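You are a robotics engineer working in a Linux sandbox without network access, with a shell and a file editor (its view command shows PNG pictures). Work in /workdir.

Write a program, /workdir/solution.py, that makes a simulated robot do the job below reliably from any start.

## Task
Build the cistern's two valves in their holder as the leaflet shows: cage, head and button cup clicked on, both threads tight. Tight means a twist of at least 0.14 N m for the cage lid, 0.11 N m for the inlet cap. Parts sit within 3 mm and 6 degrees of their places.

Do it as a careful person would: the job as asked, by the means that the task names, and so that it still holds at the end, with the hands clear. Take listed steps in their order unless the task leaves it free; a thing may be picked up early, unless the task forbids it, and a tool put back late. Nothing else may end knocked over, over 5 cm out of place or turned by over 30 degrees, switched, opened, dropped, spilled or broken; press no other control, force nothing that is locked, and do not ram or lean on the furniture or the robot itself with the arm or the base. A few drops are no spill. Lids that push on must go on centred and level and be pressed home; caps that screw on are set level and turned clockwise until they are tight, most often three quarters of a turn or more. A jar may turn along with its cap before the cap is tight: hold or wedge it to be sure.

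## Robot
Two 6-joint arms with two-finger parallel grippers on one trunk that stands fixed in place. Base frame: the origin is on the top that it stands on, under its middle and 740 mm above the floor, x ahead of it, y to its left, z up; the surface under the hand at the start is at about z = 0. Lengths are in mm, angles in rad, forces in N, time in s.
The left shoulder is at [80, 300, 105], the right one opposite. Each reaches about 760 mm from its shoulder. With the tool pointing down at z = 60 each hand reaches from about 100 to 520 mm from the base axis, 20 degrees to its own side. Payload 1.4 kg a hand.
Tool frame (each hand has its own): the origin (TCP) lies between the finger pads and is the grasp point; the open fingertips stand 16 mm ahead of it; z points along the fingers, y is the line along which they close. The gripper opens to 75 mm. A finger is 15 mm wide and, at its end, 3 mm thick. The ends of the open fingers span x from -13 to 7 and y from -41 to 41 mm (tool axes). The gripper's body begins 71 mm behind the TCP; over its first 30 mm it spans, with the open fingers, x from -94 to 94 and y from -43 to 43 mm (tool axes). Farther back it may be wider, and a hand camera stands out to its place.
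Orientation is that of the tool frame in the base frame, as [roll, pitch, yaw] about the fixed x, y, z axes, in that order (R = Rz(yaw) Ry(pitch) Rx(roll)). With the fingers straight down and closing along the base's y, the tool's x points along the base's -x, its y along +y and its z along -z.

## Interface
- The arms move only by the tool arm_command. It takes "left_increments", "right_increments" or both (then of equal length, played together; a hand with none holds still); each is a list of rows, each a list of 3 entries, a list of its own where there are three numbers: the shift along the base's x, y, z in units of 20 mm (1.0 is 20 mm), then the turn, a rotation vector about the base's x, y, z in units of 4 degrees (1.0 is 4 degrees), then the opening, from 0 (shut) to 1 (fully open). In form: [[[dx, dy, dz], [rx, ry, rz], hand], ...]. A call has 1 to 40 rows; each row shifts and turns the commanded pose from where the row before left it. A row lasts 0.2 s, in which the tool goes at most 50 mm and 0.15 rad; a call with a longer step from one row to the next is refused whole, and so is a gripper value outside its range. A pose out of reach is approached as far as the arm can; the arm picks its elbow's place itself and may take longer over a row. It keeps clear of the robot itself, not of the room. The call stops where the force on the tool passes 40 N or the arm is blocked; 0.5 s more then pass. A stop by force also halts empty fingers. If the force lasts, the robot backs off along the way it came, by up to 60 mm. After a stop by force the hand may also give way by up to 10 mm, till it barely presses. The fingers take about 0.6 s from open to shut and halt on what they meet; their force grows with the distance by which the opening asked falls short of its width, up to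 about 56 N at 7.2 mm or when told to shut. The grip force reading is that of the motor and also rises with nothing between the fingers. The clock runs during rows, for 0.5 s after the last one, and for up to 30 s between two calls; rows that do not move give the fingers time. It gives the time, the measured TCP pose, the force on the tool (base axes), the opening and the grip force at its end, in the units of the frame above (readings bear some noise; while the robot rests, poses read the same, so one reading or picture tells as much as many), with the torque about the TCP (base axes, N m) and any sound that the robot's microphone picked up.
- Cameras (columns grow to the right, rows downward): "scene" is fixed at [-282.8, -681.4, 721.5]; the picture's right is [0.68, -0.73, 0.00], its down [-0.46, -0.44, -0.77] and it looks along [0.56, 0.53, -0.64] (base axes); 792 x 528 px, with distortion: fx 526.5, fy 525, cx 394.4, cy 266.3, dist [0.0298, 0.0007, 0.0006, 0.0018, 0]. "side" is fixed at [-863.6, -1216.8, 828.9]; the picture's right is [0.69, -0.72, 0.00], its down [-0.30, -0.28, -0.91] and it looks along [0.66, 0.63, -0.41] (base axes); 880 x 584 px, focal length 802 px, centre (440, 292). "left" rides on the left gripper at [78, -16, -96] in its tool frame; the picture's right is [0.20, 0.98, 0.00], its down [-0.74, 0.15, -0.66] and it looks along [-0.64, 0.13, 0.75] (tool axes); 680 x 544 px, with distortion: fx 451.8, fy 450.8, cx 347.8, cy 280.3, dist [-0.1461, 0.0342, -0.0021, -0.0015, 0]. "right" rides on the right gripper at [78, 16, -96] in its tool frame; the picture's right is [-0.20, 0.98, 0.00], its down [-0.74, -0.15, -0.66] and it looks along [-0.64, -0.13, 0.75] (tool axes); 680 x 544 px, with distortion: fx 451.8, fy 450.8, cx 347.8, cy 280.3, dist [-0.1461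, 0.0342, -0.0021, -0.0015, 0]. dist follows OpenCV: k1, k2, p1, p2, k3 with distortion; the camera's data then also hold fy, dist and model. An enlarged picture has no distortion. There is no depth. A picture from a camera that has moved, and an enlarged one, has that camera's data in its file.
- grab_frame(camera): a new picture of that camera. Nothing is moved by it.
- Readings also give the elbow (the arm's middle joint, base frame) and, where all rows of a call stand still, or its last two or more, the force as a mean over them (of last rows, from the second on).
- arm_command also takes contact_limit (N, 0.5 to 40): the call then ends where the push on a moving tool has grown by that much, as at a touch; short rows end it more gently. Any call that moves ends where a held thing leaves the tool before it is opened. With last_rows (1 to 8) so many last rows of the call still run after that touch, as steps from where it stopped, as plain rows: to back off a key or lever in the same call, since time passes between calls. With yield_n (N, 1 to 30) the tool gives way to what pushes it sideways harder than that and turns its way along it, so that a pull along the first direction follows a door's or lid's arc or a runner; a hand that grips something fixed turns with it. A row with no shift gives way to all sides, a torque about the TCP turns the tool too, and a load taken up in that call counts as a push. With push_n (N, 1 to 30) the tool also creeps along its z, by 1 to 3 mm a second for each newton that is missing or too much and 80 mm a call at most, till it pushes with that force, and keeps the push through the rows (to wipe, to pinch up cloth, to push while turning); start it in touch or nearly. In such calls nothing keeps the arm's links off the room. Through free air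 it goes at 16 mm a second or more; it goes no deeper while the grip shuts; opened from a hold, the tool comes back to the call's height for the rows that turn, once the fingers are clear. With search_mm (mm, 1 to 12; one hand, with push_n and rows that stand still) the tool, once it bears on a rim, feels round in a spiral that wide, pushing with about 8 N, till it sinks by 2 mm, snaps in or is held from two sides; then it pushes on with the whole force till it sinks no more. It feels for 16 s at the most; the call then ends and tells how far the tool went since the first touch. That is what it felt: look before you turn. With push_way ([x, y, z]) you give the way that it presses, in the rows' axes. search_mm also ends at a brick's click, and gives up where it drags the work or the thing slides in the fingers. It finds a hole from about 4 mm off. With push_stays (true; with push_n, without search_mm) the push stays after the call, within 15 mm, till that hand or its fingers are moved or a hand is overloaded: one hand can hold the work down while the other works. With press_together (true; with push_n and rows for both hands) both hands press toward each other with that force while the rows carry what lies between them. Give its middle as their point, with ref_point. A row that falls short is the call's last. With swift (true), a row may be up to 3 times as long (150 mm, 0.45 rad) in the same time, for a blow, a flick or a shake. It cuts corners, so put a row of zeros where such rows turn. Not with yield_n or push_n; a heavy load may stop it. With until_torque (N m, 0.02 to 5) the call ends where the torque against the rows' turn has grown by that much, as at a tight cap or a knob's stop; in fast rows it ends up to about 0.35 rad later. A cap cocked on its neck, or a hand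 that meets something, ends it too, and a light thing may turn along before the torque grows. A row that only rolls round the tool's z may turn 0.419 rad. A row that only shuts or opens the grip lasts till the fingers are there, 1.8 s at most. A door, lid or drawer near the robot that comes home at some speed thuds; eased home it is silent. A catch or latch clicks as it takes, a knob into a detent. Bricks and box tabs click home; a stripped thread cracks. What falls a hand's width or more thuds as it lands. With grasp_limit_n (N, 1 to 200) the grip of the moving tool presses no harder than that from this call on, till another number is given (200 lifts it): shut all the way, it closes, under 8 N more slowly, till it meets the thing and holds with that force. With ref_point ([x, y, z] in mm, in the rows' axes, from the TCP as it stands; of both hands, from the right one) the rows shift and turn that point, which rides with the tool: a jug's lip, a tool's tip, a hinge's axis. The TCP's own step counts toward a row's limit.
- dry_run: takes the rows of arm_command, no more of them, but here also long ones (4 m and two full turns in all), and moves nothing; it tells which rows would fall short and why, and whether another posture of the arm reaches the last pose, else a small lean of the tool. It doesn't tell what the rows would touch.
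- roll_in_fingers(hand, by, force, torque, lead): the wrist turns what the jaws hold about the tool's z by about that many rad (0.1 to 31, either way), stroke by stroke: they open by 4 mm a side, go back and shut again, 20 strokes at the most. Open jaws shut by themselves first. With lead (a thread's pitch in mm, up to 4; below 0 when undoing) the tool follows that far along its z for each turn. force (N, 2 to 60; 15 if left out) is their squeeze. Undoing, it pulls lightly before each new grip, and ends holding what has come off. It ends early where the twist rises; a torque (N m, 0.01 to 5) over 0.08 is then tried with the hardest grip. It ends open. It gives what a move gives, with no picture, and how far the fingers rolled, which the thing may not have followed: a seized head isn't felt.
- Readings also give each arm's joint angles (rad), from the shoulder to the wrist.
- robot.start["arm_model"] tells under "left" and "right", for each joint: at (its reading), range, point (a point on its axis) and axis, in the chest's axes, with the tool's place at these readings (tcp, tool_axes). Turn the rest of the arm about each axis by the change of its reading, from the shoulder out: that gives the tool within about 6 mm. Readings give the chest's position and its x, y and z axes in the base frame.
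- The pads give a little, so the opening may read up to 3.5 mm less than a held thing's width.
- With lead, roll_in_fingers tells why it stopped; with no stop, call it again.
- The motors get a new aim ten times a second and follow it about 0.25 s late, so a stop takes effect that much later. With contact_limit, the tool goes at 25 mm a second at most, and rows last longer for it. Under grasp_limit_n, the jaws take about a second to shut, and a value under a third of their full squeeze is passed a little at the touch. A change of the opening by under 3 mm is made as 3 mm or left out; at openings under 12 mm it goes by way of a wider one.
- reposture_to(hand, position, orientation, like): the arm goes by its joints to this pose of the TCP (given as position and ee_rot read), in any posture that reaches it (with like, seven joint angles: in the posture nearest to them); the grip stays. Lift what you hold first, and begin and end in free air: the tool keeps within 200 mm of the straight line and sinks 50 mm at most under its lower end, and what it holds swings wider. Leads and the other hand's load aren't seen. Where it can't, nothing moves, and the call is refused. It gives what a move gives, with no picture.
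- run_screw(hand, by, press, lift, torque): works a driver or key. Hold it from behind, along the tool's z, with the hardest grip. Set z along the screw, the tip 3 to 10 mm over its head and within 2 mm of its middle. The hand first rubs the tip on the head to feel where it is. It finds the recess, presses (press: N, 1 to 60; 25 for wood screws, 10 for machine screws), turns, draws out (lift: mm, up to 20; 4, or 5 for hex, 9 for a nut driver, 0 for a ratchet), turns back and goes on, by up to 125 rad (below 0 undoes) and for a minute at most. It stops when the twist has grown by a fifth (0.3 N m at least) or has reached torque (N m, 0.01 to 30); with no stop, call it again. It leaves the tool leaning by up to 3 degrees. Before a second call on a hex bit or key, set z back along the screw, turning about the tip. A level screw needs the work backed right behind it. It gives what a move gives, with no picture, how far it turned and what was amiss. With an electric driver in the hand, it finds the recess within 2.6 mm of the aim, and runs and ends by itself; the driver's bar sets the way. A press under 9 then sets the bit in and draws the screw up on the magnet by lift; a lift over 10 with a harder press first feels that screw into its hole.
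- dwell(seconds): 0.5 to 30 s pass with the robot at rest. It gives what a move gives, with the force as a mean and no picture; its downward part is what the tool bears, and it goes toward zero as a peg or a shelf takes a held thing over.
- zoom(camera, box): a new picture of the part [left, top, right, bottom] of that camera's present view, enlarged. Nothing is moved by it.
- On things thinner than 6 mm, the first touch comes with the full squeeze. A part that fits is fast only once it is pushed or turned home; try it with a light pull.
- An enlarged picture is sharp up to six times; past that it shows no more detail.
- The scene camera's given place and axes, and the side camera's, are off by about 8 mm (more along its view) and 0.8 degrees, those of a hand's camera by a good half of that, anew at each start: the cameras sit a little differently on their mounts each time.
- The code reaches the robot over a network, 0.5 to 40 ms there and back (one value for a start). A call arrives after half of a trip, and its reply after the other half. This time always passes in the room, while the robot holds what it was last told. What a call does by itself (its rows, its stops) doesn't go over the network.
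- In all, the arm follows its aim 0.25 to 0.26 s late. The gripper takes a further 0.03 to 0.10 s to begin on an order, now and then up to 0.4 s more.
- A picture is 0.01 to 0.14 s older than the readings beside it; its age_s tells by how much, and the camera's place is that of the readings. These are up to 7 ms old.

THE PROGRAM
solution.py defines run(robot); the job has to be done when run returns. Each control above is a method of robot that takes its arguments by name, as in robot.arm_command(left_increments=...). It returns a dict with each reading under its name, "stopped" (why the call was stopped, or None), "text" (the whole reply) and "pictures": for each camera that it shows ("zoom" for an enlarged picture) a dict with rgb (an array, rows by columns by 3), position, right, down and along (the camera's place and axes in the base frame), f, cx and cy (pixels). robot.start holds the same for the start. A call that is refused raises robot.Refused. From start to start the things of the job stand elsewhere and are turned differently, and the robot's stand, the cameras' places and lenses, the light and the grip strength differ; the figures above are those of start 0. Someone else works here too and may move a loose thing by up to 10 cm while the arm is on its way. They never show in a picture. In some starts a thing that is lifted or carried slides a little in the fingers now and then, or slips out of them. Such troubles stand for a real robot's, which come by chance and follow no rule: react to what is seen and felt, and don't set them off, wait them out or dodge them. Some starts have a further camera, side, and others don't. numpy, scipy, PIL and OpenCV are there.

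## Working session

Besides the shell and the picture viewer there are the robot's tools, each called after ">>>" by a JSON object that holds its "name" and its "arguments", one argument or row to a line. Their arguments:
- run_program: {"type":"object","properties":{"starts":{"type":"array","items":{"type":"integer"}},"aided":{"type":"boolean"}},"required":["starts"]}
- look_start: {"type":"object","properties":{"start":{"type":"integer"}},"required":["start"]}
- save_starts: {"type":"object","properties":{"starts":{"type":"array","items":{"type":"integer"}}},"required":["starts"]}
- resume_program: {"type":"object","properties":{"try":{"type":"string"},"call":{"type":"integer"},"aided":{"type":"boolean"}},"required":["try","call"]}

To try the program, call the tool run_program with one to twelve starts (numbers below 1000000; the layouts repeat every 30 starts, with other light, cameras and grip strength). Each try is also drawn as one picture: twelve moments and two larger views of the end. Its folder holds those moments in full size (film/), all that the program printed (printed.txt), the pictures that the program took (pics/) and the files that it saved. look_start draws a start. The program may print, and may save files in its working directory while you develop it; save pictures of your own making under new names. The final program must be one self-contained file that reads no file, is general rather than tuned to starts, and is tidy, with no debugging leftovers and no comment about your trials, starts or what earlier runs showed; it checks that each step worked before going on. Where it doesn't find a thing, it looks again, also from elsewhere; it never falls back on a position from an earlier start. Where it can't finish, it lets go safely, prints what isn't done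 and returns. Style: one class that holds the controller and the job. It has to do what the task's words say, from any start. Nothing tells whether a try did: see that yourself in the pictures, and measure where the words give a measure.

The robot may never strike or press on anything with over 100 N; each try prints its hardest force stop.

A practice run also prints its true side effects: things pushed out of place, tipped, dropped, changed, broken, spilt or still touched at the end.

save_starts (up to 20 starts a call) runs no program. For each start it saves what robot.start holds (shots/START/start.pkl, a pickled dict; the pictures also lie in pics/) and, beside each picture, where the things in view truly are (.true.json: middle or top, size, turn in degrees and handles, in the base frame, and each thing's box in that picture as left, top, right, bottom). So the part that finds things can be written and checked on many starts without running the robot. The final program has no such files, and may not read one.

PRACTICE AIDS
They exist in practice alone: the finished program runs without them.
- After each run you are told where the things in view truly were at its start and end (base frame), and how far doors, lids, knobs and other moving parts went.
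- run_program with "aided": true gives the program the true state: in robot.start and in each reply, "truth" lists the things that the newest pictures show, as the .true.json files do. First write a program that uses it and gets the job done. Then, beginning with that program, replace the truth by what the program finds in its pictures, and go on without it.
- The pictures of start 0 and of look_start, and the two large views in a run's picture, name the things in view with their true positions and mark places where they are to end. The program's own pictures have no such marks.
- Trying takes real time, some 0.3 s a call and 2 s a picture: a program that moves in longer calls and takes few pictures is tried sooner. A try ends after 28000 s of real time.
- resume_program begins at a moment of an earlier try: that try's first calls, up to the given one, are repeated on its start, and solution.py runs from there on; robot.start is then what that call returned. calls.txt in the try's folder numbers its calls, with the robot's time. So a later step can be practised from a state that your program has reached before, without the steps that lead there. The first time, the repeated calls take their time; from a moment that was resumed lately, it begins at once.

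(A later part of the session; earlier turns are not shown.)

```bash
cd /workdir; cat src/1_base.py
```

```text
"""Builds the cistern's inlet valve and flush valve in their holder.

The hand cameras fit shape models to everything on the table. The same sightings calibrate the arms, whose
readings are a few degrees off. Each part is then picked up, measured in the fingers, set on its place and
checked, in the leaflet's order. Lengths are in mm, angles in rad and poses are 4 x 4 matrices.
"""
import re
from contextlib import suppress
from functools import lru_cache
from itertools import islice, product
from types import SimpleNamespace
from typing import NamedTuple

import cv2
import numpy as np
from scipy import sparse
from scipy.sparse.linalg import spsolve
from scipy.spatial.transform import Rotation

cv2.setNumThreads(1)

# ---------------------------------------------------------------- the robot

HANDS = ('left', 'right')
ARM_BASE = {'left': (60, 300, 0), 'right': (60, -300, 0)}
UPPER_ARM, FOREARM, ELBOW_BEND, WRIST, HAND_LENGTH, TCP_OFFSET = 264, 252.24, .2402, 74, 166.3, 44
JOINT_MIN = np.array([-2.58, -1.535, .3, -1.535, -1.535, -2.059])
JOINT_MAX = np.array([2.58, 2.059, 3.054, 1.535, 1.535, 2.059])
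# Expected size of an arm's errors: joint offsets, tilt and shift of its base and of its tool, sag of 4 joints.
ARM_ERRORS = np.array([.025] * 6 + [.02, .02, 5, 5, 5] + [.006, .006, 2, 2, 2] + [.001, .001, .006, .006])
PLAY = np.array([.003] * 3 + [.6] * 3)      # what remains of the tool's pose error once these are known
STIFFNESS = np.array([80, 80, 80, 10, 10, 10])   # of the joints, N m / rad
FRICTION = np.array([.002, .003, .0035, .003, .003, .0035])     # how far a moving joint trails its aim
FULL_OPENING = 75
# Cross sections of a finger: z, front x, back x, and the inner and outer y beyond half the opening.
FINGER = np.array([[14.35, 4.94, -5.77, 0, 2.92], [.85, 4.98, -18.2, .04, 5.25], [-13.4, 5.33, -31, .9, 7.7],
                   [-50.5, 5.13, -66.8, 3.55, 23.45], [-57.3, 3.8, -95, 3.24, 24.45]])
BODY_ROW = 470                              # below this row a hand camera sees its own gripper

# ---------------------------------------------------------------- the things


def sleeve(inner, outer, height, chamfer, lead=1.5):
    """The half cross section of a ring that is alike at both ends."""
    foot = [(inner, lead), (inner + lead, 0), (outer - chamfer, 0), (outer, chamfer)]
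    return foot + [(r, height - z) for r, z in foot[::-1]]


# Round parts: colour and half cross section (radius, height), standing the way they are built in.
PARTS = {
    'large gasket': ('black', sleeve(21, 28, 11, 1.2)),
    'small gasket': ('black', sleeve(12, 20, 10, 1.2)),
    'inlet riser': ('grey', [(0, 22), (10, 22), (11.5, 23.5), (11.5, 32), (19.6, 32), (19.6, 37.1), (13.1, 37.1),
                             (13.1, 87.1), (10.5, 87.1), (10.5, 190), (8.5, 192), (0, 192)]),
    'valve seat': ('white', [(0, 22), (18.9, 22), (20.4, 23.5), (20.4, 33.3), (28, 33.3), (28, 40.6), (23.4, 40.6),
                             (23.4, 49.6), (22, 51), (5.1, 51), (5.1, 150.8), (2.9, 153), (0, 153)]),
    'height ring': ('red', [(12.2, 0), (16.9, 0), (16.9, 14), (12.2, 14), (10.9, 12.7), (10.9, 1.3)]),
    'flush seal': ('red', [(5.6, 1.1), (6.7, 0), (21, 0), (21, 3.8), (9.3, 3.8), (9.3, 16), (6.4, 16), (5.6, 15.2)]),
    'lift tube': ('grey', [(5.5, 1.3), (6.8, 0), (17, 0), (17, 3.6), (11, 3.6), (11, 84.7), (9.7, 86), (6.3, 86),
                           (5.5, 85.2)]),
    'inlet float': ('blue', sleeve(11.3, 27, 48, 2.5, 1.8)),
    'flush float': ('yellow', sleeve(11.6, 21.5, 36, 1.5)),
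    'inlet head': ('white', [(0, 19), (11, 19), (11, 1.3), (12.3, 0), (16, 0), (16, 20), (21, 20), (21, 26), (18, 26),
                             (18, 37), (17, 38), (14.8, 38), (14.8, 25), (0, 25)]),
    'valve cage': ('white', [(24.1, 1.4), (25.5, 0), (28, 0), (28, 106), (24, 106), (24, 119), (23, 120), (20, 120),
                             (20, 104), (24.1, 104)]),
    'inlet diaphragm': ('orange', [(0, 0), (12.4, 0), (13.4, 1), (13.4, 4.2), (6, 4.2), (6, 25.6), (4.9, 26.7),
                                   (0, 26.7)]),
    'inlet cap': ('grey', [(0, 27), (7, 27), (7, 12.8), (18.5, 12.8), (18.5, 1.2), (19.7, 0), (22.5, 0), (22.5, 15),
                           (11, 15), (11, 28.6), (9.6, 30), (0, 30)]),
    'cage lid': ('blue', [(9, 12.6), (24.5, 12.6), (24.5, 1), (25.5, 0), (28, 0), (28, 15.5), (13, 15.5), (13, 26.8),
                          (11.8, 28), (9, 28)]),
    'button cup': ('chrome', [(0, 13), (13.5, 13), (13.5, 1.2), (14.7, 0), (16.8, 0), (16.8, 14), (25, 14), (25, 27),
                              (22.8, 27), (21.6, 25.8), (21.6, 15.1), (0, 15.1)]),
    'full flush ring': ('chrome', sleeve(9.4, 21, 22, 1.3, 1.3)),
    'half flush stud': ('green', [(0, 0), (7.5, 0), (8.9, 1.4), (8.9, 29.6), (7.5, 31), (0, 31)]),
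}
PEGS = {'inlet riser': 7.5, 'valve seat': 12.8}     # half side of the square peg under the part
PEG_LENGTH = 22
SOFT = ('flush seal', 'inlet diaphragm')            # squashed by the fingers
GASKETS = ('large gasket', 'small gasket')          # soft rings, taken by their wall
TOPPLE = {'inlet head': 1.9, 'button cup': 1.75}    # tilts from which these settle on their side
THIN = 5                                            # a wall that thin can be pinched at any slant
HOLDER_TOP = 40
FLUSH, INLET = 68, -68                              # the sockets along the holder, whose x axis points to the leaflet
BLOCKS = {'flush block': (14, 218), 'inlet block': (8.5, -213)}     # half side of the socket, y beside the holder
LEAFLET_WIDTH, LEAFLET_HEIGHT, LEAFLET_LEAN = 425, 305, .54


class Step(NamedTuple):
    on: str             # what the part goes on
    seat: float         # the height of its foot there, once it is home
    entry: float        # the height at which the two first meet
    joint: str          # laid, peg, slid, tight, click or thread
    holds: tuple        # the heights at which the fingers may take it
    force: float        # their squeeze
    y: float = 0


# The leaflet's steps in their order.
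STEPS = {
    'large gasket': Step('holder', HOLDER_TOP, 43, 'laid', (7.8,), 10, FLUSH),
    'small gasket': Step('holder', HOLDER_TOP, 43, 'laid', (7.5,), 10, INLET),
    'inlet riser': Step('holder', 18, 50, 'peg', (70, 100, 120, 140, 160), 40, INLET),
    'valve seat': Step('holder', 18, 51, 'peg', (100, 85, 115, 70, 130), 40, FLUSH),
    'height ring': Step('inlet riser', 87, 192, 'slid', (8,), 20),
    'flush seal': Step('valve seat', 51, 153, 'tight', (12,), 10),
    'lift tube': Step('valve seat', 67, 153, 'slid', (45, 60, 72), 25),
    'inlet float': Step('inlet riser', 101, 192, 'slid', (28, 38), 20),
    'flush float': Step('lift tube', 3.6, 86, 'slid', (20, 28), 20),
    'inlet head': Step('inlet riser', 173.7, 192, 'click', (23, 33.5), 45),
    'valve cage': Step('valve seat', 41, 153, 'click', (75, 90, 60), 45),
    'inlet diaphragm': Step('inlet head', 25.7, 38, 'laid', (21,), 8),
    'inlet cap': Step('inlet head', 26.5, 52.4, 'thread', (8, 22.5), 17),
    'cage lid': Step('valve cage', 107.4, 120, 'thread', (8, 22.5), 17),
    'button cup': Step('cage lid', 15.5, 28, 'click', (19,), 45),
    'full flush ring': Step('button cup', 15.1, 27, 'laid', (19, 11), 20),
    'half flush stud': Step('full flush ring', 0, 22, 'laid', (28, 16), 15),
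}

TIGHT = {'inlet cap': .11, 'cage lid': .14}         # the twist that is asked for, N m
SETBACKS = 9                                        # a step is given up after more than these
FREE_TWIST = .08                                    # what is felt as a rule while a cap runs free

# Hues as log(red / green) and log(blue / green), both taken relative to the table.
HUES = {'table': (0, 0), 'plain': (.28, -.01), 'wood': (.52, -.36), 'red': (1.28, -.01), 'orange': (.84, -.86),
        'yellow': (.46, -1.28), 'green': (-.5, -.5), 'blue': (-.35, .47)}
TABLE_HUE = (-.29, -.04, 4.7)
BRIGHTNESS = {'black': (-9, -.3), 'grey': (-1.05, .7), 'white': (-.6, 9), 'chrome': (-9, 9)}
# The quality of a fit beyond doubt, of a new thing's, of a known one's, and of one that speaks against the thing.
SURE, FOUND, TRACKED, DOUBTED = .72, .6, .5, .35
# How far a thing may be from the pose that it is noted at: turns and shifts about x (where its top points), y and z.
STANDING = (.003, .003, 10, 100, 100, .2)
ON_PEG = (.1, .1, 10, 100, 100, .8)
LYING = (1, .03, 10, 100, 100, 1.5)
LOOSE = (.3, .2, 10, 100, 100, 10)
BUILT_IN = (.06, .06, .1, 2, 2, 2)
SETTLED = (.008, .008, .03, .8, .8, .5)
IN_HAND = (.012, .05, .08, 2, .5, 2)        # y along the fingers' closing line, z along the part

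CELLS = np.mgrid[0:860:25, -850:851:25, 8:9].reshape(3, -1).T.astype(float)        # the table as it is searched

# ---------------------------------------------------------------- poses


def shift(x, y=None, z=None):
    """Translation by (x, y, z), or by an array of such vectors."""
    p = np.asarray(x, float) if y is None else np.stack(np.broadcast_arrays(x, y, z), -1)
    pose = np.tile(np.eye(4), p.shape[:-1] + (1, 1))
    pose[..., :3, 3] = p
    return pose


def turn(axis, angle):
    """Rotation about 'x', 'y' or 'z' by an angle or an array of angles."""
    i, j = {'x': (1, 2), 'y': (2, 0), 'z': (0, 1)}[axis]
    pose = np.tile(np.eye(4), np.shape(angle) + (1, 1))
    pose[..., i, i] = pose[..., j, j] = np.cos(angle)
    pose[..., j, i] = np.sin(angle)
    pose[..., i, j] = -pose[..., j, i]
    return pose


def twist(e):
    """Pose from a rotation vector and a shift."""
    e = np.asarray(e, float)
    pose = shift(e[..., 3:])
    pose[..., :3, :3] = Rotation.from_rotvec(e[..., :3].reshape(-1, 3)).as_matrix().reshape(e.shape[:-1] + (3, 3))
    return pose


def change(a, b):
    """Turn and shift, in base axes, that take pose a to pose b."""
    spin = b[..., :3, :3] @ np.swapaxes(a[..., :3, :3], -1, -2)
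    spin = Rotation.from_matrix(spin.reshape(-1, 3, 3)).as_rotvec().reshape(spin.shape[:-1])
    return np.concatenate([spin, b[..., :3, 3] - a[..., :3, 3]], -1)


def changed(pose, e):
    """The pose after a turn about its own origin and a shift, both in base axes."""
    out = twist(e) @ pose
    out[..., :3, 3] = pose[..., :3, 3] + np.asarray(e)[..., 3:]
    return out


def unspun(pose, like):
    """The pose turned about its own z axis to be as like the other as it can."""
    d = inverse(like) @ pose
    return pose @ turn('z', np.arctan2(d[..., 0, 1] - d[..., 1, 0], d[..., 0, 0] + d[..., 1, 1]))


def heading(pose):
    """The turn about the vertical that takes x to where the pose's z axis points."""
    return turn('z', np.arctan2(pose[..., 1, 2], pose[..., 0, 2]))


def inverse(pose):
    return np.linalg.inv(pose)


def apply(pose, points):
    points = np.asarray(points, float)
    if points.ndim == 1:
        return pose[..., :3, :3] @ points + pose[..., :3, 3]
    return points @ np.swapaxes(pose[..., :3, :3], -1, -2) + pose[..., None, :3, 3]


def adjoint(pose):
    """Carries a small twist from the frame 'pose' into the frame that 'pose' is given in."""
    out = np.zeros(pose.shape[:-2] + (6, 6))
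    out[..., :3, :3] = out[..., 3:, 3:] = pose[..., :3, :3]
    out[..., 3:, :3] = np.cross(pose[..., :3, 3:], pose[..., :3, :3], axis=-2)
    return out


def norm(v):
    return np.linalg.norm(v, axis=-1)


def unit(v):
    return v / (norm(v)[..., None] + 1e-12)


def wrap(angle, period=2 * np.pi):
    return (angle + period / 2) % period - period / 2


def leaning(azimuth, tilt):
    """Tool pointing down, its fingers leaning by tilt towards the azimuth (camera on the low side)."""
    return turn('z', azimuth) @ turn('y', np.pi - np.asarray(tilt))


def increments(poses, openings):
    """The rows that take the tool through the poses."""
    return [[(step[3:] / 20).tolist(), (np.degrees(step[:3]) / 4).tolist(), float(opening / FULL_OPENING)]
            for step, opening in zip(change(poses[:-1], poses[1:]), np.broadcast_to(openings, len(poses) - 1))]


# ---------------------------------------------------------------- arm kinematics

def other_hand(hand):
    return HANDS[1 - HANDS.index(hand)]


def links(hand, q):
    """Frames at the shoulder, elbow, two wrist joints and the tool for joint angles q."""
    q = np.moveaxis(q, -1, 0)
    shoulder = shift(ARM_BASE[hand]) @ turn('z', q[0]) @ shift(20, 0, 105) @ turn('y', q[1])
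    elbow = shoulder @ shift(0, 0, UPPER_ARM) @ turn('y', q[2] - ELBOW_BEND)
    pitch = elbow @ shift(0, 0, FOREARM) @ turn('y', q[3] + ELBOW_BEND)
    yaw = pitch @ shift(0, 0, WRIST) @ turn('x', q[4])
    return shoulder, elbow, pitch, yaw, yaw @ turn('z', q[5]) @ shift(TCP_OFFSET, 0, HAND_LENGTH)


def forward(hand, q):
    return links(hand, q)[-1]


def joints(hand, pose):
    """Joint angles for tool poses; poses out of reach give a straight elbow, which is out of range."""
    x, y, z = np.moveaxis(apply(pose, (-TCP_OFFSET, 0, -HAND_LENGTH)) - ARM_BASE[hand], -1, 0)
    base = np.arctan2(y, x)
    m = turn('z', -base) @ pose
    pitch = np.arctan2(m[..., 0, 2], m[..., 2, 2]) % (2 * np.pi)
    out, up = np.hypot(x, y) - 20 - WRIST * np.sin(pitch), z - 105 - WRIST * np.cos(pitch)
    bend = np.arccos(np.clip((out ** 2 + up ** 2 - UPPER_ARM ** 2 - FOREARM ** 2) / (2 * UPPER_ARM * FOREARM), -1, 1))
    lift = np.arctan2(out, up) - np.arctan2(FOREARM * np.sin(bend), UPPER_ARM + FOREARM * np.cos(bend))
    return np.stack([base, lift, bend + ELBOW_BEND, pitch - lift - bend - ELBOW_BEND,
                     -np.arcsin(np.clip(m[..., 1, 2], -1, 1)), np.arctan2(m[..., 1, 0], m[..., 1, 1])], -1)


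def joint_margin(q):
    """How far the joints are from their ends. An elbow that is nearly straight has little reach left."""
    return np.minimum(np.minimum(q - JOINT_MIN, JOINT_MAX - q).min(-1), 1.3 * (q[..., 2] - ELBOW_BEND) ** 2 - .005)


def within_range(hand, q):
    """The posture with all joints in range whose tool pose is the nearest, and how far off that is."""
    goal, weights = forward(hand, q), np.array([120] * 3 + [1] * 3)
    low, high = JOINT_MIN + .012, JOINT_MAX - .012
    for _ in range(4):
        q = np.clip(q, low, high)
        pose = forward(hand, q)
        slopes = change(pose, forward(hand, q + 1e-4 * np.eye(6))) * weights / 1e-4 * ((q > low) & (q < high))[:, None]
        q = q + np.linalg.solve(slopes @ slopes.T + 10 * np.eye(6), slopes @ (change(pose, goal) * weights))
    q = np.clip(q, low, high)
    return q, norm(change(forward(hand, q), goal) * weights)


def joint_errors(q, errors):
    """How far the joints truly are from their readings: an offset, and sag under the weight they carry."""
    upper, fore, pitch = q[..., 1], q[..., 1] + q[..., 2] - ELBOW_BEND, q[..., 1:4].sum(-1)
    wrist = np.sin(pitch) * (.9 + .57 * np.cos(q[..., 4]))
    elbow = wrist + 4.85 * np.sin(fore)
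    zero = 0 * wrist
    load = np.stack([zero, elbow + 8.25 * np.sin(upper), elbow, wrist, .57 * np.cos(pitch) * np.sin(q[..., 4]), zero], -1)
    return errors[..., :6] + load * errors[..., [16, 16, 17, 18, 19, 19]]


def mount_errors(hand, errors):
    """Where the arm's base and its tool truly are, relative to where they should be."""
    def pose(e):
        return twist(np.insert(e, 2, 0, axis=-1))
    return shift(ARM_BASE[hand]) @ pose(errors[..., 6:11]) @ inverse(shift(ARM_BASE[hand])), pose(errors[..., 11:16])


def true_links(hand, q, errors):
    base, tool = mount_errors(hand, errors)
    *frames, last = links(hand, q + joint_errors(q, errors))
    return [base @ frame for frame in (*frames, last @ tool)]


def true_pose(hand, q, errors):
    return true_links(hand, q, errors)[-1]


def bend(hand, q, force, point=(0, 0, 0)):
    """How far the joints' aims must pass q for that point of the tool to press with the force."""
    nudged = forward(hand, q[..., None, :] + 1e-3 * np.eye(6))
    return (apply(nudged, point) - apply(forward(hand, q), point)[..., None, :]) @ force / STIFFNESS


def stretch(hand, q, force):
    """How far the tool's aim lies from the tool while that presses down with the force."""
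    return norm((forward(hand, q + bend(hand, q, (0, 0, -force))) - forward(hand, q))[..., :3, 3])


def true_joints(hand, pose, errors):
    """The joint readings at which the tool truly is at the pose."""
    base, tool = mount_errors(hand, errors)
    q = joints(hand, inverse(base) @ pose @ inverse(tool))
    return q - joint_errors(q - errors[:6], errors)
```

```bash
cd /workdir; cat src/3_more.py
```

```text
def quality(fit):
    """How well a fit matches, from 0 to 1."""
    colour = fit.filled * (1 - .6 * fit.spilled)
    return (.6 * fit.rim + .4 * fit.creases) * min(1, .4 + colour) * min(1, 1.3 - .1 * fit.strain)


def best_fit(fit_from, view, pose, across, along=()):
    """The fit from a pose or, unless that is sure, the best from starts beside it: by so many mm across the view and
    along the thing's axis."""
    fit = fit_from(pose)
    if quality(fit) < SURE if fit else len(along):
        moves = [side * r * way for r in across for way in view.pose[:3, :2].T for side in (-1, 1)]
        moves += [r * pose[:3, 2] for r in along]
        fit = max(filter(None, [fit, *(fit_from(shift(move) @ pose) for move in moves)]), key=quality, default=None)
    return fit


def best_spin(fit_from, fit):
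    """The best fit of a part with a square peg, from starts that are turned about its axis."""
    turned = [fit_from(fit.pose @ turn('z', angle)) for angle in np.radians([0, 22, 45, -22])]
    return max(filter(None, [fit, *turned]), key=lambda f: f.rim + f.creases)


def coverage(cameras, points):
    """How well each pose of a hand's camera shows each point on the table, past the shut fingers."""
    x, y, z = np.moveaxis(apply(np.float32(inverse(cameras)), points).astype(np.float32), -1, 0)
    far = np.sqrt(x * x + y * y + z * z)
    within = (abs(x) < .65 * z) & (y > -.52 * z) & (y < .3 * z) & (abs(x) > (y + .25 * z) * .6)
    return within * np.clip((540 - far) / 160, 0, 1) * np.clip(cameras[:, 2, 3:] / far * 5 - 2, 0, 1)


# ---------------------------------------------------------------- room to move

@lru_cache(None)
def hand_spheres(hand):
    """Spheres that cover a shut gripper: middle (tool frame), radius, how many times the fingertips' room they need,
    and their share of the opening."""
    spheres = [(-82, side * 14, -56, 13, 3, side / 2) for side in (-1, 1)]
    for z in (13, 8.5, 3, -4, -12, -22, -34, -47):
        front, back, inner, outer = (np.interp(-z, -FINGER[:, 0], FINGER[:, k]) for k in range(1, 5))
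        radius = (outer - inner) / 2
        spheres += [(x, side * (inner + radius), z, radius + .2, 1 - min(z, 0) / 25, side / 2) for side in (-1, 1)
                    for x in np.linspace(back + radius, front - radius, int((front - back) / (2 * radius + 2.5)) + 2)]
    spheres += [(x, y, -79, 20, 3, 0) for x in (-80, -57, -34, -12) for y in (-30, -10, 10, 30)]
    side = 16 if hand == 'right' else -16
    spheres += [(x, side, -112 + (x + 15) / 6, 12, 3, 0) for x in (10, 30, 50)] + [(80, side, -99, 20, 3, 0)]
    return np.array(spheres + [(-TCP_OFFSET, 0, z, 33, 4, 0) for z in (-105, -135)])


# The same for the frames at the shoulder, the elbow and the wrist's first joint.
ARM_SPHERES = [np.array([(0, 0, z, 45, 5, 0) for z in (130, 175, 220, 264)]),
               np.array([(-58 * (1 - u), 0, 14 + 238 * u, 42, 5, 0) for u in np.linspace(0, 1, 7)]),
               np.array([(0, 0, 35, 42, 5, 0), (0, 0, WRIST, 42, 5, 0), (-52, 0, WRIST, 38, 5, 0)])]


@lru_cache(None)
def drums(name):
    """A round part as a few full cylinders: bottom, top and radius."""
    rows = [[0, PEG_LENGTH, PEGS[name] * 1.41]] if name in PEGS else []
    for bottom, top, _, radius in shape(name).tubes:
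        if rows and abs(radius - rows[-1][2]) < 2.5:
            rows[-1][1:] = top, max(radius, rows[-1][2])
        else:
            rows.append([bottom, top, radius])
    return rows


@lru_cache(None)
def part_spheres(name):
    spheres = []
    for bottom, top, radius in drums(name):
        size = min(radius, max((top - bottom) / 2, 7), 14)
        ring = circle(radius - size, 0)[:, :2] if radius > size + 2 else np.zeros((1, 2))
        levels = np.linspace(bottom + size, top - size, int((top - bottom) / size)) if top - bottom > 2.2 * size else [
            (bottom + top) / 2]
        spheres += [(*p, z, size * 1.15, 1, 0) for p in ring[::len(ring) // 8 + 1] for z in levels]
    return np.array(spheres)


def solid(pose, half_x, half_y, bottom, top, radius=0):
    """A box along the pose's z axis, grown sideways by a radius; with no width it is a cylinder."""
    return pose @ shift(0, 0, (bottom + top) / 2), (half_x, half_y, (top - bottom) / 2, radius)


def solids_of(name, pose):
    if name not in PARTS:
        return [solid(pose @ shift(x, y, 0), half_x, half_y, z - half_z, z + half_z)
                for x, y, z, half_x, half_y, half_z in shape(name).boxes]
    hollow = shape(name).height if name in GASKETS else 25 * (name == 'valve cage')     # fingers fit in that far
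    middle, width = wall_at(name, 4)
    ring = [solid(pose @ shift(p[:3]), 0, 0, 0, hollow, width / 2) for p in circle(middle, 0)[::5]] if hollow else []
    return ring + [solid(pose, 0, 0, max(bottom, hollow), top, radius) for bottom, top, radius in drums(name) if top > hollow]


# The arms' feet and the pole between them.
STAND = [solid(shift(-5, 0, 0), 0, 0, 0, 110, 55), solid(shift(-5, 0, 60) @ turn('y', -.32), 0, 0, 0, 600, 42),
         solid(shift(-100, 0, 0), 0, 0, 560, 760, 110), solid(shift(-400, 0, 0), 150, 1200, 0, 900),
         *[solid(shift(base), *size) for base in ARM_BASE.values() for size in ((0, 0, 0, 150, 48), (36, 102, 0, 5))]]


def pack(solids):
    poses, sizes = (np.array(column, np.float32) for column in zip(*solids))
    return poses[:, :3, 3], poses[:, :3, :3], sizes, np.hypot(norm(sizes[:, :2]) + sizes[:, 3], sizes[:, 2])


def sphere_gaps(centres, radii, room, horizon=35, table=True):
    """For each sphere, its distance from the table or the nearest of the packed solids, up to the horizon."""
    middles, axes, sizes, reach = room
    flat, radii = centres.reshape(-1, 3).astype(np.float32), np.broadcast_to(radii, centres.shape[:-1]).ravel()
    squared = (flat ** 2).sum(1)[:, None] - 2 * flat @ middles.T + (middles ** 2).sum(1)
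    i, j = np.nonzero(squared < (reach + np.float32(radii + horizon)[:, None]) ** 2)
    x, y, z = (abs(np.einsum('nk,nkl->nl', flat[i] - middles[j], axes[j])) - sizes[j, :3]).T

    def combined(a, b):
        return np.hypot(np.maximum(a, 0), np.maximum(b, 0)) + np.minimum(np.maximum(a, b), 0)

    distance = flat[:, 2] + (0 if table else 1000)
    np.minimum.at(distance, i, combined(combined(x, y) - sizes[j, 3], z))
    return np.minimum(distance - radii, horizon).reshape(centres.shape[:-1])


def travel_distance(a, b):
    """About how far, in mm, the hand's farthest corner goes between two postures (joints, and perhaps opening)."""
    return norm((a - b) * (450, 450, 400, 270, 200, 130, .5)[:np.shape(a)[-1]])


def find_path(gap, start, goal, margin, rng):
    """Postures from start to goal whose straight links keep the margin, or less near cramped ends; None if none is
    found. Two trees grow towards each other, and the path is then shortened."""
    ends = gap(np.array([start, goal])) - 1

    def reach(a, b):
        qs = np.linspace(a, b, int(travel_distance(a, b) / 12) + 2)
        near = [end + .12 * travel_distance(qs, q) for end, q in zip(ends, (start, goal))]
        blocked = np.flatnonzero(gap(qs) < np.minimum(np.minimum(*near), margin))
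        return (qs[max(blocked[0] - 2, 0)], False) if len(blocked) else (b, True)

    def grow(tree, target):
        branch = min(tree, key=lambda path: travel_distance(path[-1], target))
        tip, arrived = reach(branch[-1], target)
        if arrived or travel_distance(tip, branch[-1]) > 15:
            tree.append(branch + [tip])
        return tree[-1], arrived

    if reach(start, goal)[1]:
        return [start, goal]
    trees = [[start]], [[goal]]
    for i in range(300):
        target = start + rng.uniform() * (goal - start)
        target[:6] = np.clip(rng.normal(target[:6], min(.25 + i / 100, .9)), JOINT_MIN + .08, JOINT_MAX - .08)
        own, _ = grow(trees[i % 2], target)
        other, met = grow(trees[1 - i % 2], own[-1])
        if met:
            path = (own + other[-2::-1])[::-1 if i % 2 else 1]
            break
    else:
        return None
    for _ in range(12):
        i, j = sorted(rng.choice(len(path) - 1, 2, replace=False))
        a, b = (path[k] + rng.uniform() * (path[k + 1] - path[k]) for k in (i, j))
        if reach(a, b)[1]:
            path[i + 1:j + 1] = [a, b]
    short = [0]
    while short[-1] < len(path) - 1:
        short.append(next(k for k in range(len(path) - 1, short[-1], -1)
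                          if k == short[-1] + 1 or reach(path[short[-1]], path[k])[1]))
    return [path[k] for k in short]


# ---------------------------------------------------------------- ways to hold a part

SPINS = np.radians(np.arange(0, 360, 15))
LIFT, ABOVE = 45, 25        # a part is lifted this far, and carried to this far above where it meets its place
RELEASE = 11                # the fingers open by this much to let go


def clockwise_room(free):
    """For each spin, how many steps of SPINS it can be turned clockwise through free ones (8 at most)."""
    return np.cumprod([np.roll(free, k, -1) for k in range(1, 9)], 0).sum(0)


def wall_at(name, height):
    """The mean radius and the thickness of a part's wall at that height."""
    return next(((inner + outer) / 2, outer - inner) for _, top, inner, outer in shape(name).tubes if height < top)


def pad_point(name):
    """Where a part's axis passes between the fingers: low parts are taken with the very tips."""
    tall = shape(name).height > 35.5 and name != 'inlet head'
    return np.array((2.5, 0, 12.3) if name in GASKETS else (-1, 0, 7) if name in PEGS else (-2, 0, 4) if tall else (1, 0, 10))


@lru_cache(None)
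def grasps(name):
    """The kinds of hold on a part: the tool's poses in its frame for all spins about its axis, the width between the
    fingers and a cost. The cage can also be pinched by the wall at its foot, which reaches farther."""
    tilts = [*range(-150, 1, 15), *range(15, 66, 10), *range(75, 151, 15)]
    holds = [(height, tilt, name in GASKETS, .3 * rank) for rank, height in enumerate(STEPS[name].holds) for tilt in tilts]
    holds += [(4, tilt, True, 0) for tilt in (-165, -150, 150, 165, 180) if name == 'valve cage']
    kinds = []
    for height, tilt, by_wall, cost in holds:
        (radius, thickness), tilt = wall_at(name, height), np.radians(tilt)
        for aside in (-radius, radius) if by_wall else (0,):
            tools = turn('z', SPINS) @ shift(0, aside, height) @ leaning(0, tilt) @ shift(-pad_point(name))
            width = thickness if by_wall else 2 * radius + thickness
            kinds.append((tools, [width], cost + .6 * (abs(tilt) - .25) ** 2 + .8 * (tilt < 0)))
    return SimpleNamespace(**dict(zip(('tools', 'width', 'cost'), map(np.array, zip(*kinds)))))
```

```bash
cd /workdir; sed -n 1,260p src/7_act.py
```

```text
    # ------------------------------------------------------------ handling

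    def pick(self, name, plan):
        hand, thing = plan.hand, self.known[name]
        planned, step = thing.pose, STEPS[name]
        place = self.place_of(name) @ shift(0, 0, step.entry - step.seat) if plan.rest is None else plan.rest
        outward = np.arctan2(*(place[:2, 3] - ARM_BASE[hand][:2])[::-1])
        later = shift(place[:3, 3] + (0, 0, 30)) @ leaning(outward, .7)
        self.make_way(hand, [later, plan.standoff, planned @ plan.hold], place[:3, 3])
        self.travel(hand, true_joints(hand, plan.standoff, self.errors[hand]), plan.opening)
        for within in (2.5, 1.):
            fit = self.observe(hand).fits.get(name)
            if self.known.get(name) is not thing or norm(change(planned, thing.pose)[3:]) > 12:
                raise Setback('it is no longer where it was')
            if within > 2 and fit and quality(fit) < DOUBTED:
                self.forget(name, mistrust=True)
                raise Setback('it does not look as expected')
            self.glide(hand, *unspun(thing.pose, planned) @ ([plan.bend, plan.hold] if within > 2 else [plan.hold]))
            if self.settle(hand, unspun(thing.pose, planned) @ plan.hold, within) > within + 2.5:
                self.shunned[hand].append(self.posture(hand))
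                raise Setback('the hand does not get there')
        self.set_opening(hand, 0, grasp_limit_n=step.force)
        self.trace('gripped', self.width(hand), plan.width, self.reading[hand + '_grip_force'])
        if not self.grips(hand, name, plan.width):
            self.let_go(hand, plan.opening)
            self.forget(name)
            raise Setback('the fingers missed it')
        grip = inverse(self.tool(hand)) @ self.known.pop(name).pose
        middle = apply(grip, (0, 0, apply(inverse(grip), pad_point(name))[2]))
        centred = middle * (1, 0, 1) + inverse(plan.hold)[:3, 3] * (0, 1, 0)
        level = twist([*np.cross(grip[:3, 2], unit(grip[:3, 2] * (1, 0, 1))), 0, 0, 0])
        self.held = SimpleNamespace(name=name, hand=hand, width=plan.width, origin=thing.pose, drag=0,
                                    grip=shift(centred) @ level @ shift(-middle) @ grip)
        self.astray.discard(name)
        if not self.is_on(name, thing.pose):
            self.lift(LIFT)

    def grips(self, hand, name, width):
        return max(width - (8 if name in SOFT else 4), 1.2) < self.width(hand) < width + 3

    def lift(self, height):
        """Raises the held part by that height, or right off its place if it is on it, and measures it."""
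        hand, step = self.held.hand, STEPS[self.held.name]
        x, y, z = (inverse(self.place_of(self.held.name)) @ self.held_pose())[:3, 3]
        if np.hypot(x, y) < 15:
            height = step.entry - step.seat + ABOVE - z
        if height > 0:
            self.glide(hand, shift(0, 0, height) @ self.tool(hand), slack=15)
        self.measure_held()

    def let_go(self, hand, opening):
        """Opens the fingers and draws the hand back."""
        self.set_opening(hand, opening)
        self.held = None
        self.glide(hand, *self.way_out(hand, self.tool(hand), opening, self.room(hand))[1], slack=np.inf)

    def height_on(self, place):
        """How high the held part is above a place."""
        return (inverse(place) @ self.held_pose())[2, 3]

    def carry_to(self, pose, within=None, pace=.4):
        """Moves the held part in a straight line, and settles it there if a tolerance is given."""
        hand, tool = self.held.hand, pose @ inverse(self.held.grip)
        self.glide(hand, tool, pace=pace)
        if within:
            self.settle(hand, tool, within, self.held.grip[:3, 3])

    def bear_on(self, place, force, moves=np.eye(4)[None], pace=.3):
        """Presses the held part down on its place, as high as it now stands, while it makes those moves."""
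        poses = place @ shift(0, 0, self.height_on(place)) @ moves
        return self.press(self.held.hand, poses @ inverse(self.held.grip), force, self.held.grip[:3, 3], pace)

    def put_down(self, rest):
        name, hand = self.held.name, self.held.hand
        place, drop = self.plan_release(rest)
        tools = shift(0, 0, [drop, 10 + ABOVE]) @ place @ inverse(self.held.grip)
        self.make_way(hand, tools, place[:3, 3])
        self.travel(hand, true_joints(hand, tools[-1], self.errors[hand]))
        self.measure_held()
        self.carry_to(shift(0, 0, 6 + drop) @ place, 1.5)
        self.carry_to(shift(0, 0, drop - 2) @ place, pace=.15)
        self.known[name] = self.add_thing(name, place, LYING if place[2, 2] < .99 else ON_PEG if name in PEGS else STANDING)
        self.let_go(hand, min(self.held.width + RELEASE + 6, FULL_OPENING))
        fit = self.observe(hand).fits.get(name)
        if place[2, 2] < .99 and name in self.known and fit and quality(fit) < TRACKED:      # it has toppled or rolled
            self.astray.add(name)
            self.forget(name)
            self.observe(hand)

    def loosen_stack(self, name):
        """The parts under this one have some play and may have moved; they are measured afresh."""
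        for below in self.built:
            thing = self.known[below]
            if norm(thing.pose[:2, 3] - self.place_of(name)[:2, 3]) < 60:
                self.known[below] = self.add_thing(below, thing.pose, SETTLED)

    def bring_over(self, rim, rise):
        """Brings the held part high over its place, in view of the other hand. Gives its spin on the place, and the
        height at which it is to be let go."""
        name, hand = self.held.name, self.held.hand
        for _ in range(3):
            (place, drop), grip = self.plan_release(None), self.held.grip
            spin = inverse(self.place_of(name)) @ place
            tools = shift(0, 0, [rim + 3, drop, rise + ABOVE]) @ place @ inverse(grip)
            self.make_way(hand, tools, apply(place, (0, 0, rim + 3)), shape(name).radius, name in PEGS)
            self.travel(hand, true_joints(hand, tools[-1], self.errors[hand]))
            self.loosen_stack(name)
            self.measure_held(apply(place, (0, 0, rise + ABOVE - 5)))
            if norm(change(grip, self.held.grip)[:3]) < .12:
                break
        return spin, drop

    def line_up(self, spin, height):
        """Brings the held part over its place until the pictures show it there; gives the place."""
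        name = self.held.name
        for _ in range(3):
            self.carry_to(self.place_of(name) @ spin @ shift(0, 0, height), .9)
            part = self.measure_held(apply(self.place_of(name), (0, 0, height + 5))).pose
            off = change(np.eye(4), inverse(self.place_of(name) @ spin) @ part)
            if norm(off[3:5]) < 1.1 and norm(off[:3]) < .025:
                break
        return self.place_of(name) @ spin

    def lower(self, place, rim, goal, near, force=0):
        """Lowers the held part past the rim of its place to the goal, or until it stops near that, with as much force
        as it needs. Where it catches on the rim, it is raised a little and tried slightly aside."""
        held, joint = self.held, STEPS[self.held.name].joint
        aside, tries, stalled, way, moved = place, 0, force > 0, self.rng.uniform(0, 7), 15
        wiggle = np.array([0, .06, 0, -.06, 0] if joint == 'peg' else [0])
        while (height := self.height_on(place)) > goal + .7:
            at_rim = height > rim - 6
            stride = 0 if stalled else min(5 if abs(height - rim) < 6 else min(15, 3 + 1.3 * moved), height - goal + 2)
            if stalled:
                self.bear_on(aside, force, turn('z', wiggle * (1 + tries / 3) if at_rim else [0]))
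            elif force:
                self.bear_on(aside, force, shift(0, 0, [-stride / 2, -stride]))
            else:
                self.carry_to(aside @ shift(0, 0, height - stride), pace=.15)
            x, y, z = (inverse(place) @ self.held_pose())[:3, 3]
            self.trace('  lower', force, np.array([x, y, z]), self.width(held.hand))
            moved = height - z
            stalled, short = moved < 1.5, stride - moved
            if np.hypot(x, y) > 6 + force / 4 + max(short, 0) / 2:
                return False
            if not stalled:
                force = 0 if at_rim else min(max(force + short / 2, 0), 28) * (force > 0)
                held.drag = force
            elif z < goal + near and (force or not at_rim):
                break
            elif force < (8 if at_rim else 28 if joint in ('tight', 'slid') else 12):
                force += 4
            elif tries == 4 or not at_rim:
                return False
            else:
                aside = place @ shift(apply(turn('z', way + 2.4 * tries), (.5 + .3 * tries, 0, 0)))
                self.bear_on(place, 0)
                self.carry_to(aside @ shift(0, 0, rim + 3), 1)
                tries, force, stalled = tries + 1, 0, False
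        return True

    def press_home(self, place):
        """Presses the held part ever harder: till it clicks if it is to, else well beyond the force it slides with."""
        name, drag = self.held.name, self.held.drag
        for force in np.arange(drag + 4.5, 36 if STEPS[name].joint == 'click' else min(drag + 10, 33), 4):
            if name in self.fastened or not self.bear_on(place, force):
                break
            self.trace('  press', force, self.height_on(place), np.array(self.reading[self.held.hand + '_ft_force']))
        self.bear_on(place, 2)

    def push_down(self, place):
        """Pushes the seal down its rod. It is set on the rod's tip and then taken anew, so hard that it cannot cock;
        without the rod in it, that grip would squash it flat."""
        held, step = self.held, STEPS[self.held.name]
        height = min(self.height_on(place), step.entry - step.seat - 3)
        self.carry_to(place @ shift(0, 0, height), pace=.15)
        self.set_opening(held.hand, held.width + 5)
        self.carry_to(place @ shift(0, 0, min(height, step.entry - step.seat - 4)), .9)
        self.set_opening(held.hand, 0, grasp_limit_n=40)
        if not self.grips(held.hand, held.name, held.width):
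            raise Setback('the fingers missed it')
        self.measure_held(apply(place, (0, 0, height + 6)))
        return self.lower(place, np.inf, 0, 3.5, 4)

    def set_on(self):
        """Brings the held part to its place and lowers it there. Gives the place and the height to let go at."""
        name, step = self.held.name, STEPS[self.held.name]
        rise = step.entry - step.seat
        rim = PEG_LENGTH if step.joint == 'peg' else rise
        near = {'click': 7, 'thread': 14}.get(step.joint, 2 if name in GASKETS else 3.5)
        if self.is_on(name, self.held_pose()):
            place = unspun(self.place_of(name), self.held_pose())
            _, (drop,) = self.placing(self.held.hand, name, None, (inverse(self.place_of(name)) @ place @ inverse(self.held.grip))[None], self.held.width)
            if step.joint != 'tight':
                self.lower(place, rim, drop, near)
            return place, drop
        for _ in range(2):
            spin, drop = self.bring_over(rim, rise)
            place = self.line_up(spin, rise + 4)
            if rim < rise:
                place = self.line_up(spin, rim + 4)
            if step.joint == 'tight' or self.lower(place, rim, drop, near):
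                return place, drop
            self.bear_on(place, 0)
            self.carry_to(place @ shift(0, 0, rise + ABOVE))
            self.watching[other_hand(self.held.hand)], self.boldness = None, self.boldness + 1
        raise Setback('it does not go on')

    def insert(self):
        joint = STEPS[self.held.name].joint
        place, drop = self.set_on()
        if joint == 'thread':
            self.screw_on()
            return self.release()
        if joint == 'tight' and self.push_down(place) or joint in ('peg', 'click') or joint == 'slid' and self.held.drag and not drop:
            self.press_home(place)
        if not drop or self.held.drag:
            self.bear_on(place, 0)
        self.trace('down', self.height_on(place), drop)
        self.release()

    def release(self):
        """Lets go of the held part on its place and checks it there."""
        name, hand = self.held.name, self.held.hand
        self.loosen_stack(name)
        place = unspun(self.place_of(name), self.held_pose())
        self.last_seen[name] = SimpleNamespace(name=name, pose=place @ shift(0, 0, max(self.height_on(place), 0)))
        self.let_go(hand, min(self.held.width + RELEASE, FULL_OPENING))
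        if not self.check(name):
            raise Setback('it does not show on its place')

    def twist_on(self):
        """The torque with which the held part resists a clockwise turn, along with the joints' friction."""
        hand = self.held.hand
        lever = (self.tool(hand) - self.held_pose())[:3, 3] / 1000
        return (self.reading[hand + '_moment'] + np.cross(lever, self.reading[hand + '_ft_force']))[2]

    def regrip(self, tools):
        """Lets go of the cap, swings the fingers round it through those poses and takes it again."""
        held, hand = self.held, self.held.hand
        place = unspun(self.place_of(held.name), self.held_pose())
        self.bear_on(place, 0)
        raised = shift(0, 0, max(self.height_on(place), 0))
        self.set_opening(hand, held.width + RELEASE)
        self.press(hand, raised @ tools, 0, (0, 0, 0), 1)
        self.settle(hand, raised @ tools[-1], 1.6)
        self.set_opening(hand, 0, grasp_limit_n=STEPS[held.name].force)
        held.grip = inverse(self.tool(hand)) @ unspun(place @ raised, self.held_pose())
        if not self.grips(hand, held.name, held.width):
            raise Setback('the fingers missed it')

    def turn_cap(self, way, most):
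        """Turns the held cap in strokes by at most that angle, clockwise if the way is -1. Tells whether it got tight:
        whether the twist has risen over that of the free run by much more than is asked, or by well more for long."""
        name, hand = self.held.name, self.held.hand
        place, spins = unspun(self.place_of(name), self.held_pose()), turn('z', way * np.arange(-20, 21) * .1)
        tools = place @ spins @ inverse(self.held.grip)
        room = pack(self.scenery() + solids_of(name, place))
        free = np.isfinite(self.strain(hand, shift(0, 0, 2) @ tools, self.held.width + RELEASE, room))
        last = 20 + min(np.cumprod(free[21:]).sum(), 16)
```

```bash
cd /workdir; sed -n 260,490p src/7_act.py
```

```text
        last = 20 + min(np.cumprod(free[21:]).sum(), 16)
        first = max(20 - np.cumprod(free[19::-1]).sum(), last - 22)
        if last - first < 4:
            raise Setback('there is no room to turn it')
        self.make_way(hand, tools[[20, *range(first, last, 4), last]], place[:3, 3])
        now, twists, rise, tight = 20, self.twists.setdefault(name, []), np.zeros(1), False
        while most > 0 and not tight:
            if last - now < 2:
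                self.regrip(tools[first:now][::-1])
                now = first
            stride, force = (2, 1) if rise[-1] > .05 else (4, 3 * (way < 0))
            stride = min(stride, last - now)
            self.bear_on(place, force, spins[now + 1:now + stride + 1], 1)
            now, most = now + stride, most - stride * .1
            if way < 0:
                twists.append(self.twist_on())
                rise = np.array(twists) - (np.median(twists[:25]) if len(twists) > 8 else FREE_TWIST)
                tight = any(rise[-n:].sum() > n * times * TIGHT[name] for n, times in ((2, 1.7), (4, 1.3), (14, 1.05)))
        if abs(now - 20) > 1:
            self.regrip(tools[np.linspace(now, 20, abs(now - 20) + 1, dtype=int)[1:]])
        return tight

    def screw_on(self):
        """Screws the held cap tight. If it jams on the way it is cocked, and is screwed off again."""
        name = self.held.name
        self.checkpoint('thread ' + name)
        tight = self.turn_cap(-1, 25)
        self.trace('twists', name, len(self.twists[name]), np.median(self.twists[name][:25]), np.round(self.twists[name][-15:], 2).tolist())
        self.bear_on(unspun(self.place_of(name), self.held_pose()), 0)
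        self.loosen_stack(name)
        self.measure_held(apply(self.place_of(name), shape(name).middle))
        if self.height_on(self.place_of(name)) > 3.2:
            self.turn_cap(1, 7)
            del self.twists[name]
            self.lift(0)
            raise Setback('the thread does not take')
        if tight:
            self.fastened.add(name)

    def fit_askew(self, views, name, place):
        """For each view, the best fit of a part that may sit high, aside or tilted on its place."""
        step, model = STEPS[name], shape(name)
        x, y, z = np.mgrid[-12:12.1:3, -12:12.1:3, 0:step.entry - step.seat + 9:3].reshape(3, -1)
        tilts = twist(np.vstack([circle(tilt, 0) * (1, 1, 0, 0, 0, 0) for tilt in (.1, .35, .65)]))
        poses = ((place @ shift(model.middle) @ shift(x, y, z))[:, None] @ tilts @ shift(-model.middle)).reshape(-1, 4, 4)
        score = sum(rank_poses(view, name, poses, matching(view, name)) for view in views)
        return [max(filter(None, (self.fit_afresh(view, name, pose, 4, True) for pose in poses[np.argsort(-score)[:24:4]])),
                    key=quality, default=None) for view in views]

    def check(self, name):
        """Tells whether the part shows on its place or rod. It counts as built in only if it is right down and fast."""
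        step, model = STEPS[name], shape(name)
        place = unspun(self.place_of(name), self.last_seen[name].pose)
        spot = apply(place, model.middle + (0, 0, (self.last_seen[name].pose - place)[2, 3] / 2))
        views = [self.watch(hand, spot if self.watching[hand] else None) for hand in HANDS]
        heights = np.arange(3.5, step.entry - step.seat + 3, 3.5)
        fits = [best_fit(lambda start: fit_shape(view, name, start, shift(apply(start, model.middle)), BUILT_IN,
                                                 self.obstacles()), view, place, (2.5,), heights) for view in views]
        self.trace('check', *[fit and quality(fit) for fit in fits])
        needed, sigma = TRACKED, BUILT_IN
        if not any(fit and quality(fit) >= needed for fit in fits):
            needed, sigma, fits = FOUND, LOOSE, self.fit_askew(views, name, place)
            self.trace('askew', *[fit and quality(fit) for fit in fits])
        best = max(filter(None, fits), key=lambda fit: quality(fit) * (.5 + fit.share), default=None)
        for view, fit in zip(views, fits):
            view.fits[name] = fit
        if not best or quality(best) < needed:
            return False
        self.known[name] = thing = self.add_thing(name, best.pose, sigma)
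        del self.last_seen[name]
        for view, fit in zip(views, fits):
            if fit and quality(fit) >= TRACKED and norm(change(fit.pose, best.pose)[3:]) < 4:
                self.add_sighting(view, thing, fit)
        self.adjust(views[0])
        self.play[views[1].shot.hand] = views[1].shot.play
        off = change(np.eye(4), unspun(inverse(self.place_of(name)) @ thing.pose, np.eye(4)))
        self.trace('  off', off)
        if off[5] + model.radius * norm(off[:2]) > (2.6 if name in GASKETS else 3) or norm(off[3:5]) > 2.8:
            raise Setback('it is not right down')
        if step.joint in ('click', 'thread') and name not in self.fastened:
            raise Setback('it is not fast')
        self.built.append(name)
        return True

    def expect_on_place(self, name):
        self.last_seen[name] = SimpleNamespace(name=name, pose=self.place_of(name))

    def find(self, name):
        """Looks for a part all over the table. If it was let go on its place, that is first checked from two new
        sides; if it is not there, it has fallen and may lie any way up."""
        seen = self.last_seen.get(name)
        if seen and STEPS[name].on in self.known and norm((seen.pose - self.place_of(name))[:2, 3]) < 20:
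            spot = apply(seen.pose, shape(name).middle)
            self.boldness, self.watching = self.boldness + 1, dict.fromkeys(HANDS)
            for hand in HANDS:
                self.make_way(other_hand(hand), [self.tool(other_hand(hand))], spot)
            if name in self.known or self.check(name):
                return
            self.astray.add(name)
            self.suspect(spot, 150, 4)
        self.survey([name, 'holder'], 14)
        if name not in self.known:
            if name in self.astray and STEPS[name].on in self.known:
                self.expect_on_place(name)
            self.astray.add(name)
            self.decoys.clear()
            raise Setback('it is nowhere to be seen')

    # ------------------------------------------------------------ the job

    def leave_start(self):
        for hand in HANDS:
            self.observe(hand)
            x, y, z = self.read_pose(hand)[:3, 3]
            q = joints(hand, shift([x - 10, x - 40], y, [z + 35, z + 125]) @ leaning(0, [.2, .6]))
            self.send(hand, np.clip(q, JOINT_MIN + .06, JOINT_MAX - .06))

    def still_holds(self):
        """Checks that the held part is still between the fingers; if not, it is to be looked for under them."""
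        held = self.held
        self.call('dwell', seconds=1)
        if not self.grips(held.hand, held.name, held.width):
            self.astray.add(held.name)
            self.suspect(self.held_pose()[:3, 3], 150, 4)
            self.suspect(held.origin[:3, 3], 100, 2)
            if norm((self.held_pose() - self.place_of(held.name))[:2, 3]) < 30:
                self.expect_on_place(held.name)
            self.held = None
        return self.held is not None

    def back_off(self):
        """Draws empty hands away from what they are close to."""
        for hand in HANDS:
            room, opening = self.room(hand), self.width(hand)
            if not self.load(hand) and self.gap(hand, self.posture(hand)[None], [opening], room)[0] < 12:
                cost, way = self.way_out(hand, self.tool(hand), opening, room)
                self.glide(hand, *(way if np.isfinite(cost) else [shift(0, 0, 12) @ self.tool(hand)]), slack=np.inf)

    def set_aside(self):
        """Puts the held part down wherever its hold allows."""
        origin = self.held.origin
        for rest in self.free_rests(self.held.name, origin) + [origin]:
            try:
                self.plan_release(rest)
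            except Setback:
                continue
            return self.put_down(rest)
        raise Setback('there is no place to put it down')

    def build_in(self, name):
        setbacks = self.boldness = 0
        for _ in range(2 * SETBACKS + 8):
            if name in self.built or setbacks > SETBACKS:
                break
            try:
                if setbacks:
                    self.back_off()
                if self.held and self.is_on(name, self.held_pose()):
                    self.release()
                elif self.held and self.still_holds():
                    self.lift(15)
                    if setbacks % 2:
                        self.insert()
                    else:
                        self.set_aside()
                elif name not in self.known or 'holder' not in self.known:
                    self.find(name)
                else:
                    plan = self.plan(name)
                    self.trace('plan', name, plan)
                    self.pick(name, plan)
                    if plan.rest is None:
                        self.insert()
                    else:
                        self.put_down(plan.rest)
            except Setback as setback:
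                self.trace('SETBACK', name, setback)
                setbacks, self.boldness = setbacks + 1, self.boldness + .3
        if name not in self.built:
            raise Setback(f'the {name} could not be built in')

    def withdraw(self):
        """Takes both hands up and back from the work."""
        self.back_off()
        for hand in HANDS:
            pool = self.viewpoints[hand]
            home = np.add(ARM_BASE[hand], (200, 0, 350))
            self.take_post(hand, pool.q, norm(pool.cameras[:, :3, 3] - home) + travel_distance(pool.q, self.posture(hand)) / 5)

    def empty_hand(self):
        """Lets go of a part that could not be built in, where it cannot fall."""
        held = self.held
        if held and not self.is_on(held.name, self.held_pose()):
            with suppress(Setback):
                return self.set_aside()
            self.send(held.hand, self.posture_for(held.hand, shift(0, 0, [-20, -40, -60]) @ self.tool(held.hand)), contact_limit=6)

    def look_round(self):
        """Finds the holder and the parts. What does not show now is searched for again when its turn comes."""
        with suppress(Setback):
            self.leave_start()
        with suppress(Setback):
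            self.survey(self.missing(), 36)

    def build(self):
        try:
            for name in STEPS:
                self.build_in(name)
        except Setback as setback:
            print(f'Stopped: {setback}. Not done:', ', '.join(name for name in STEPS if name not in self.built))
            self.trace('NOT DONE', setback)
            with suppress(Setback):
                self.empty_hand()
        with suppress(Setback):
            if self.held:
                self.let_go(self.held.hand, min(self.held.width + RELEASE, FULL_OPENING))
        with suppress(Setback):
            self.withdraw()


def run(robot):
    builder = ValveBuilder(robot)
    builder.look_round()
    builder.build()
```

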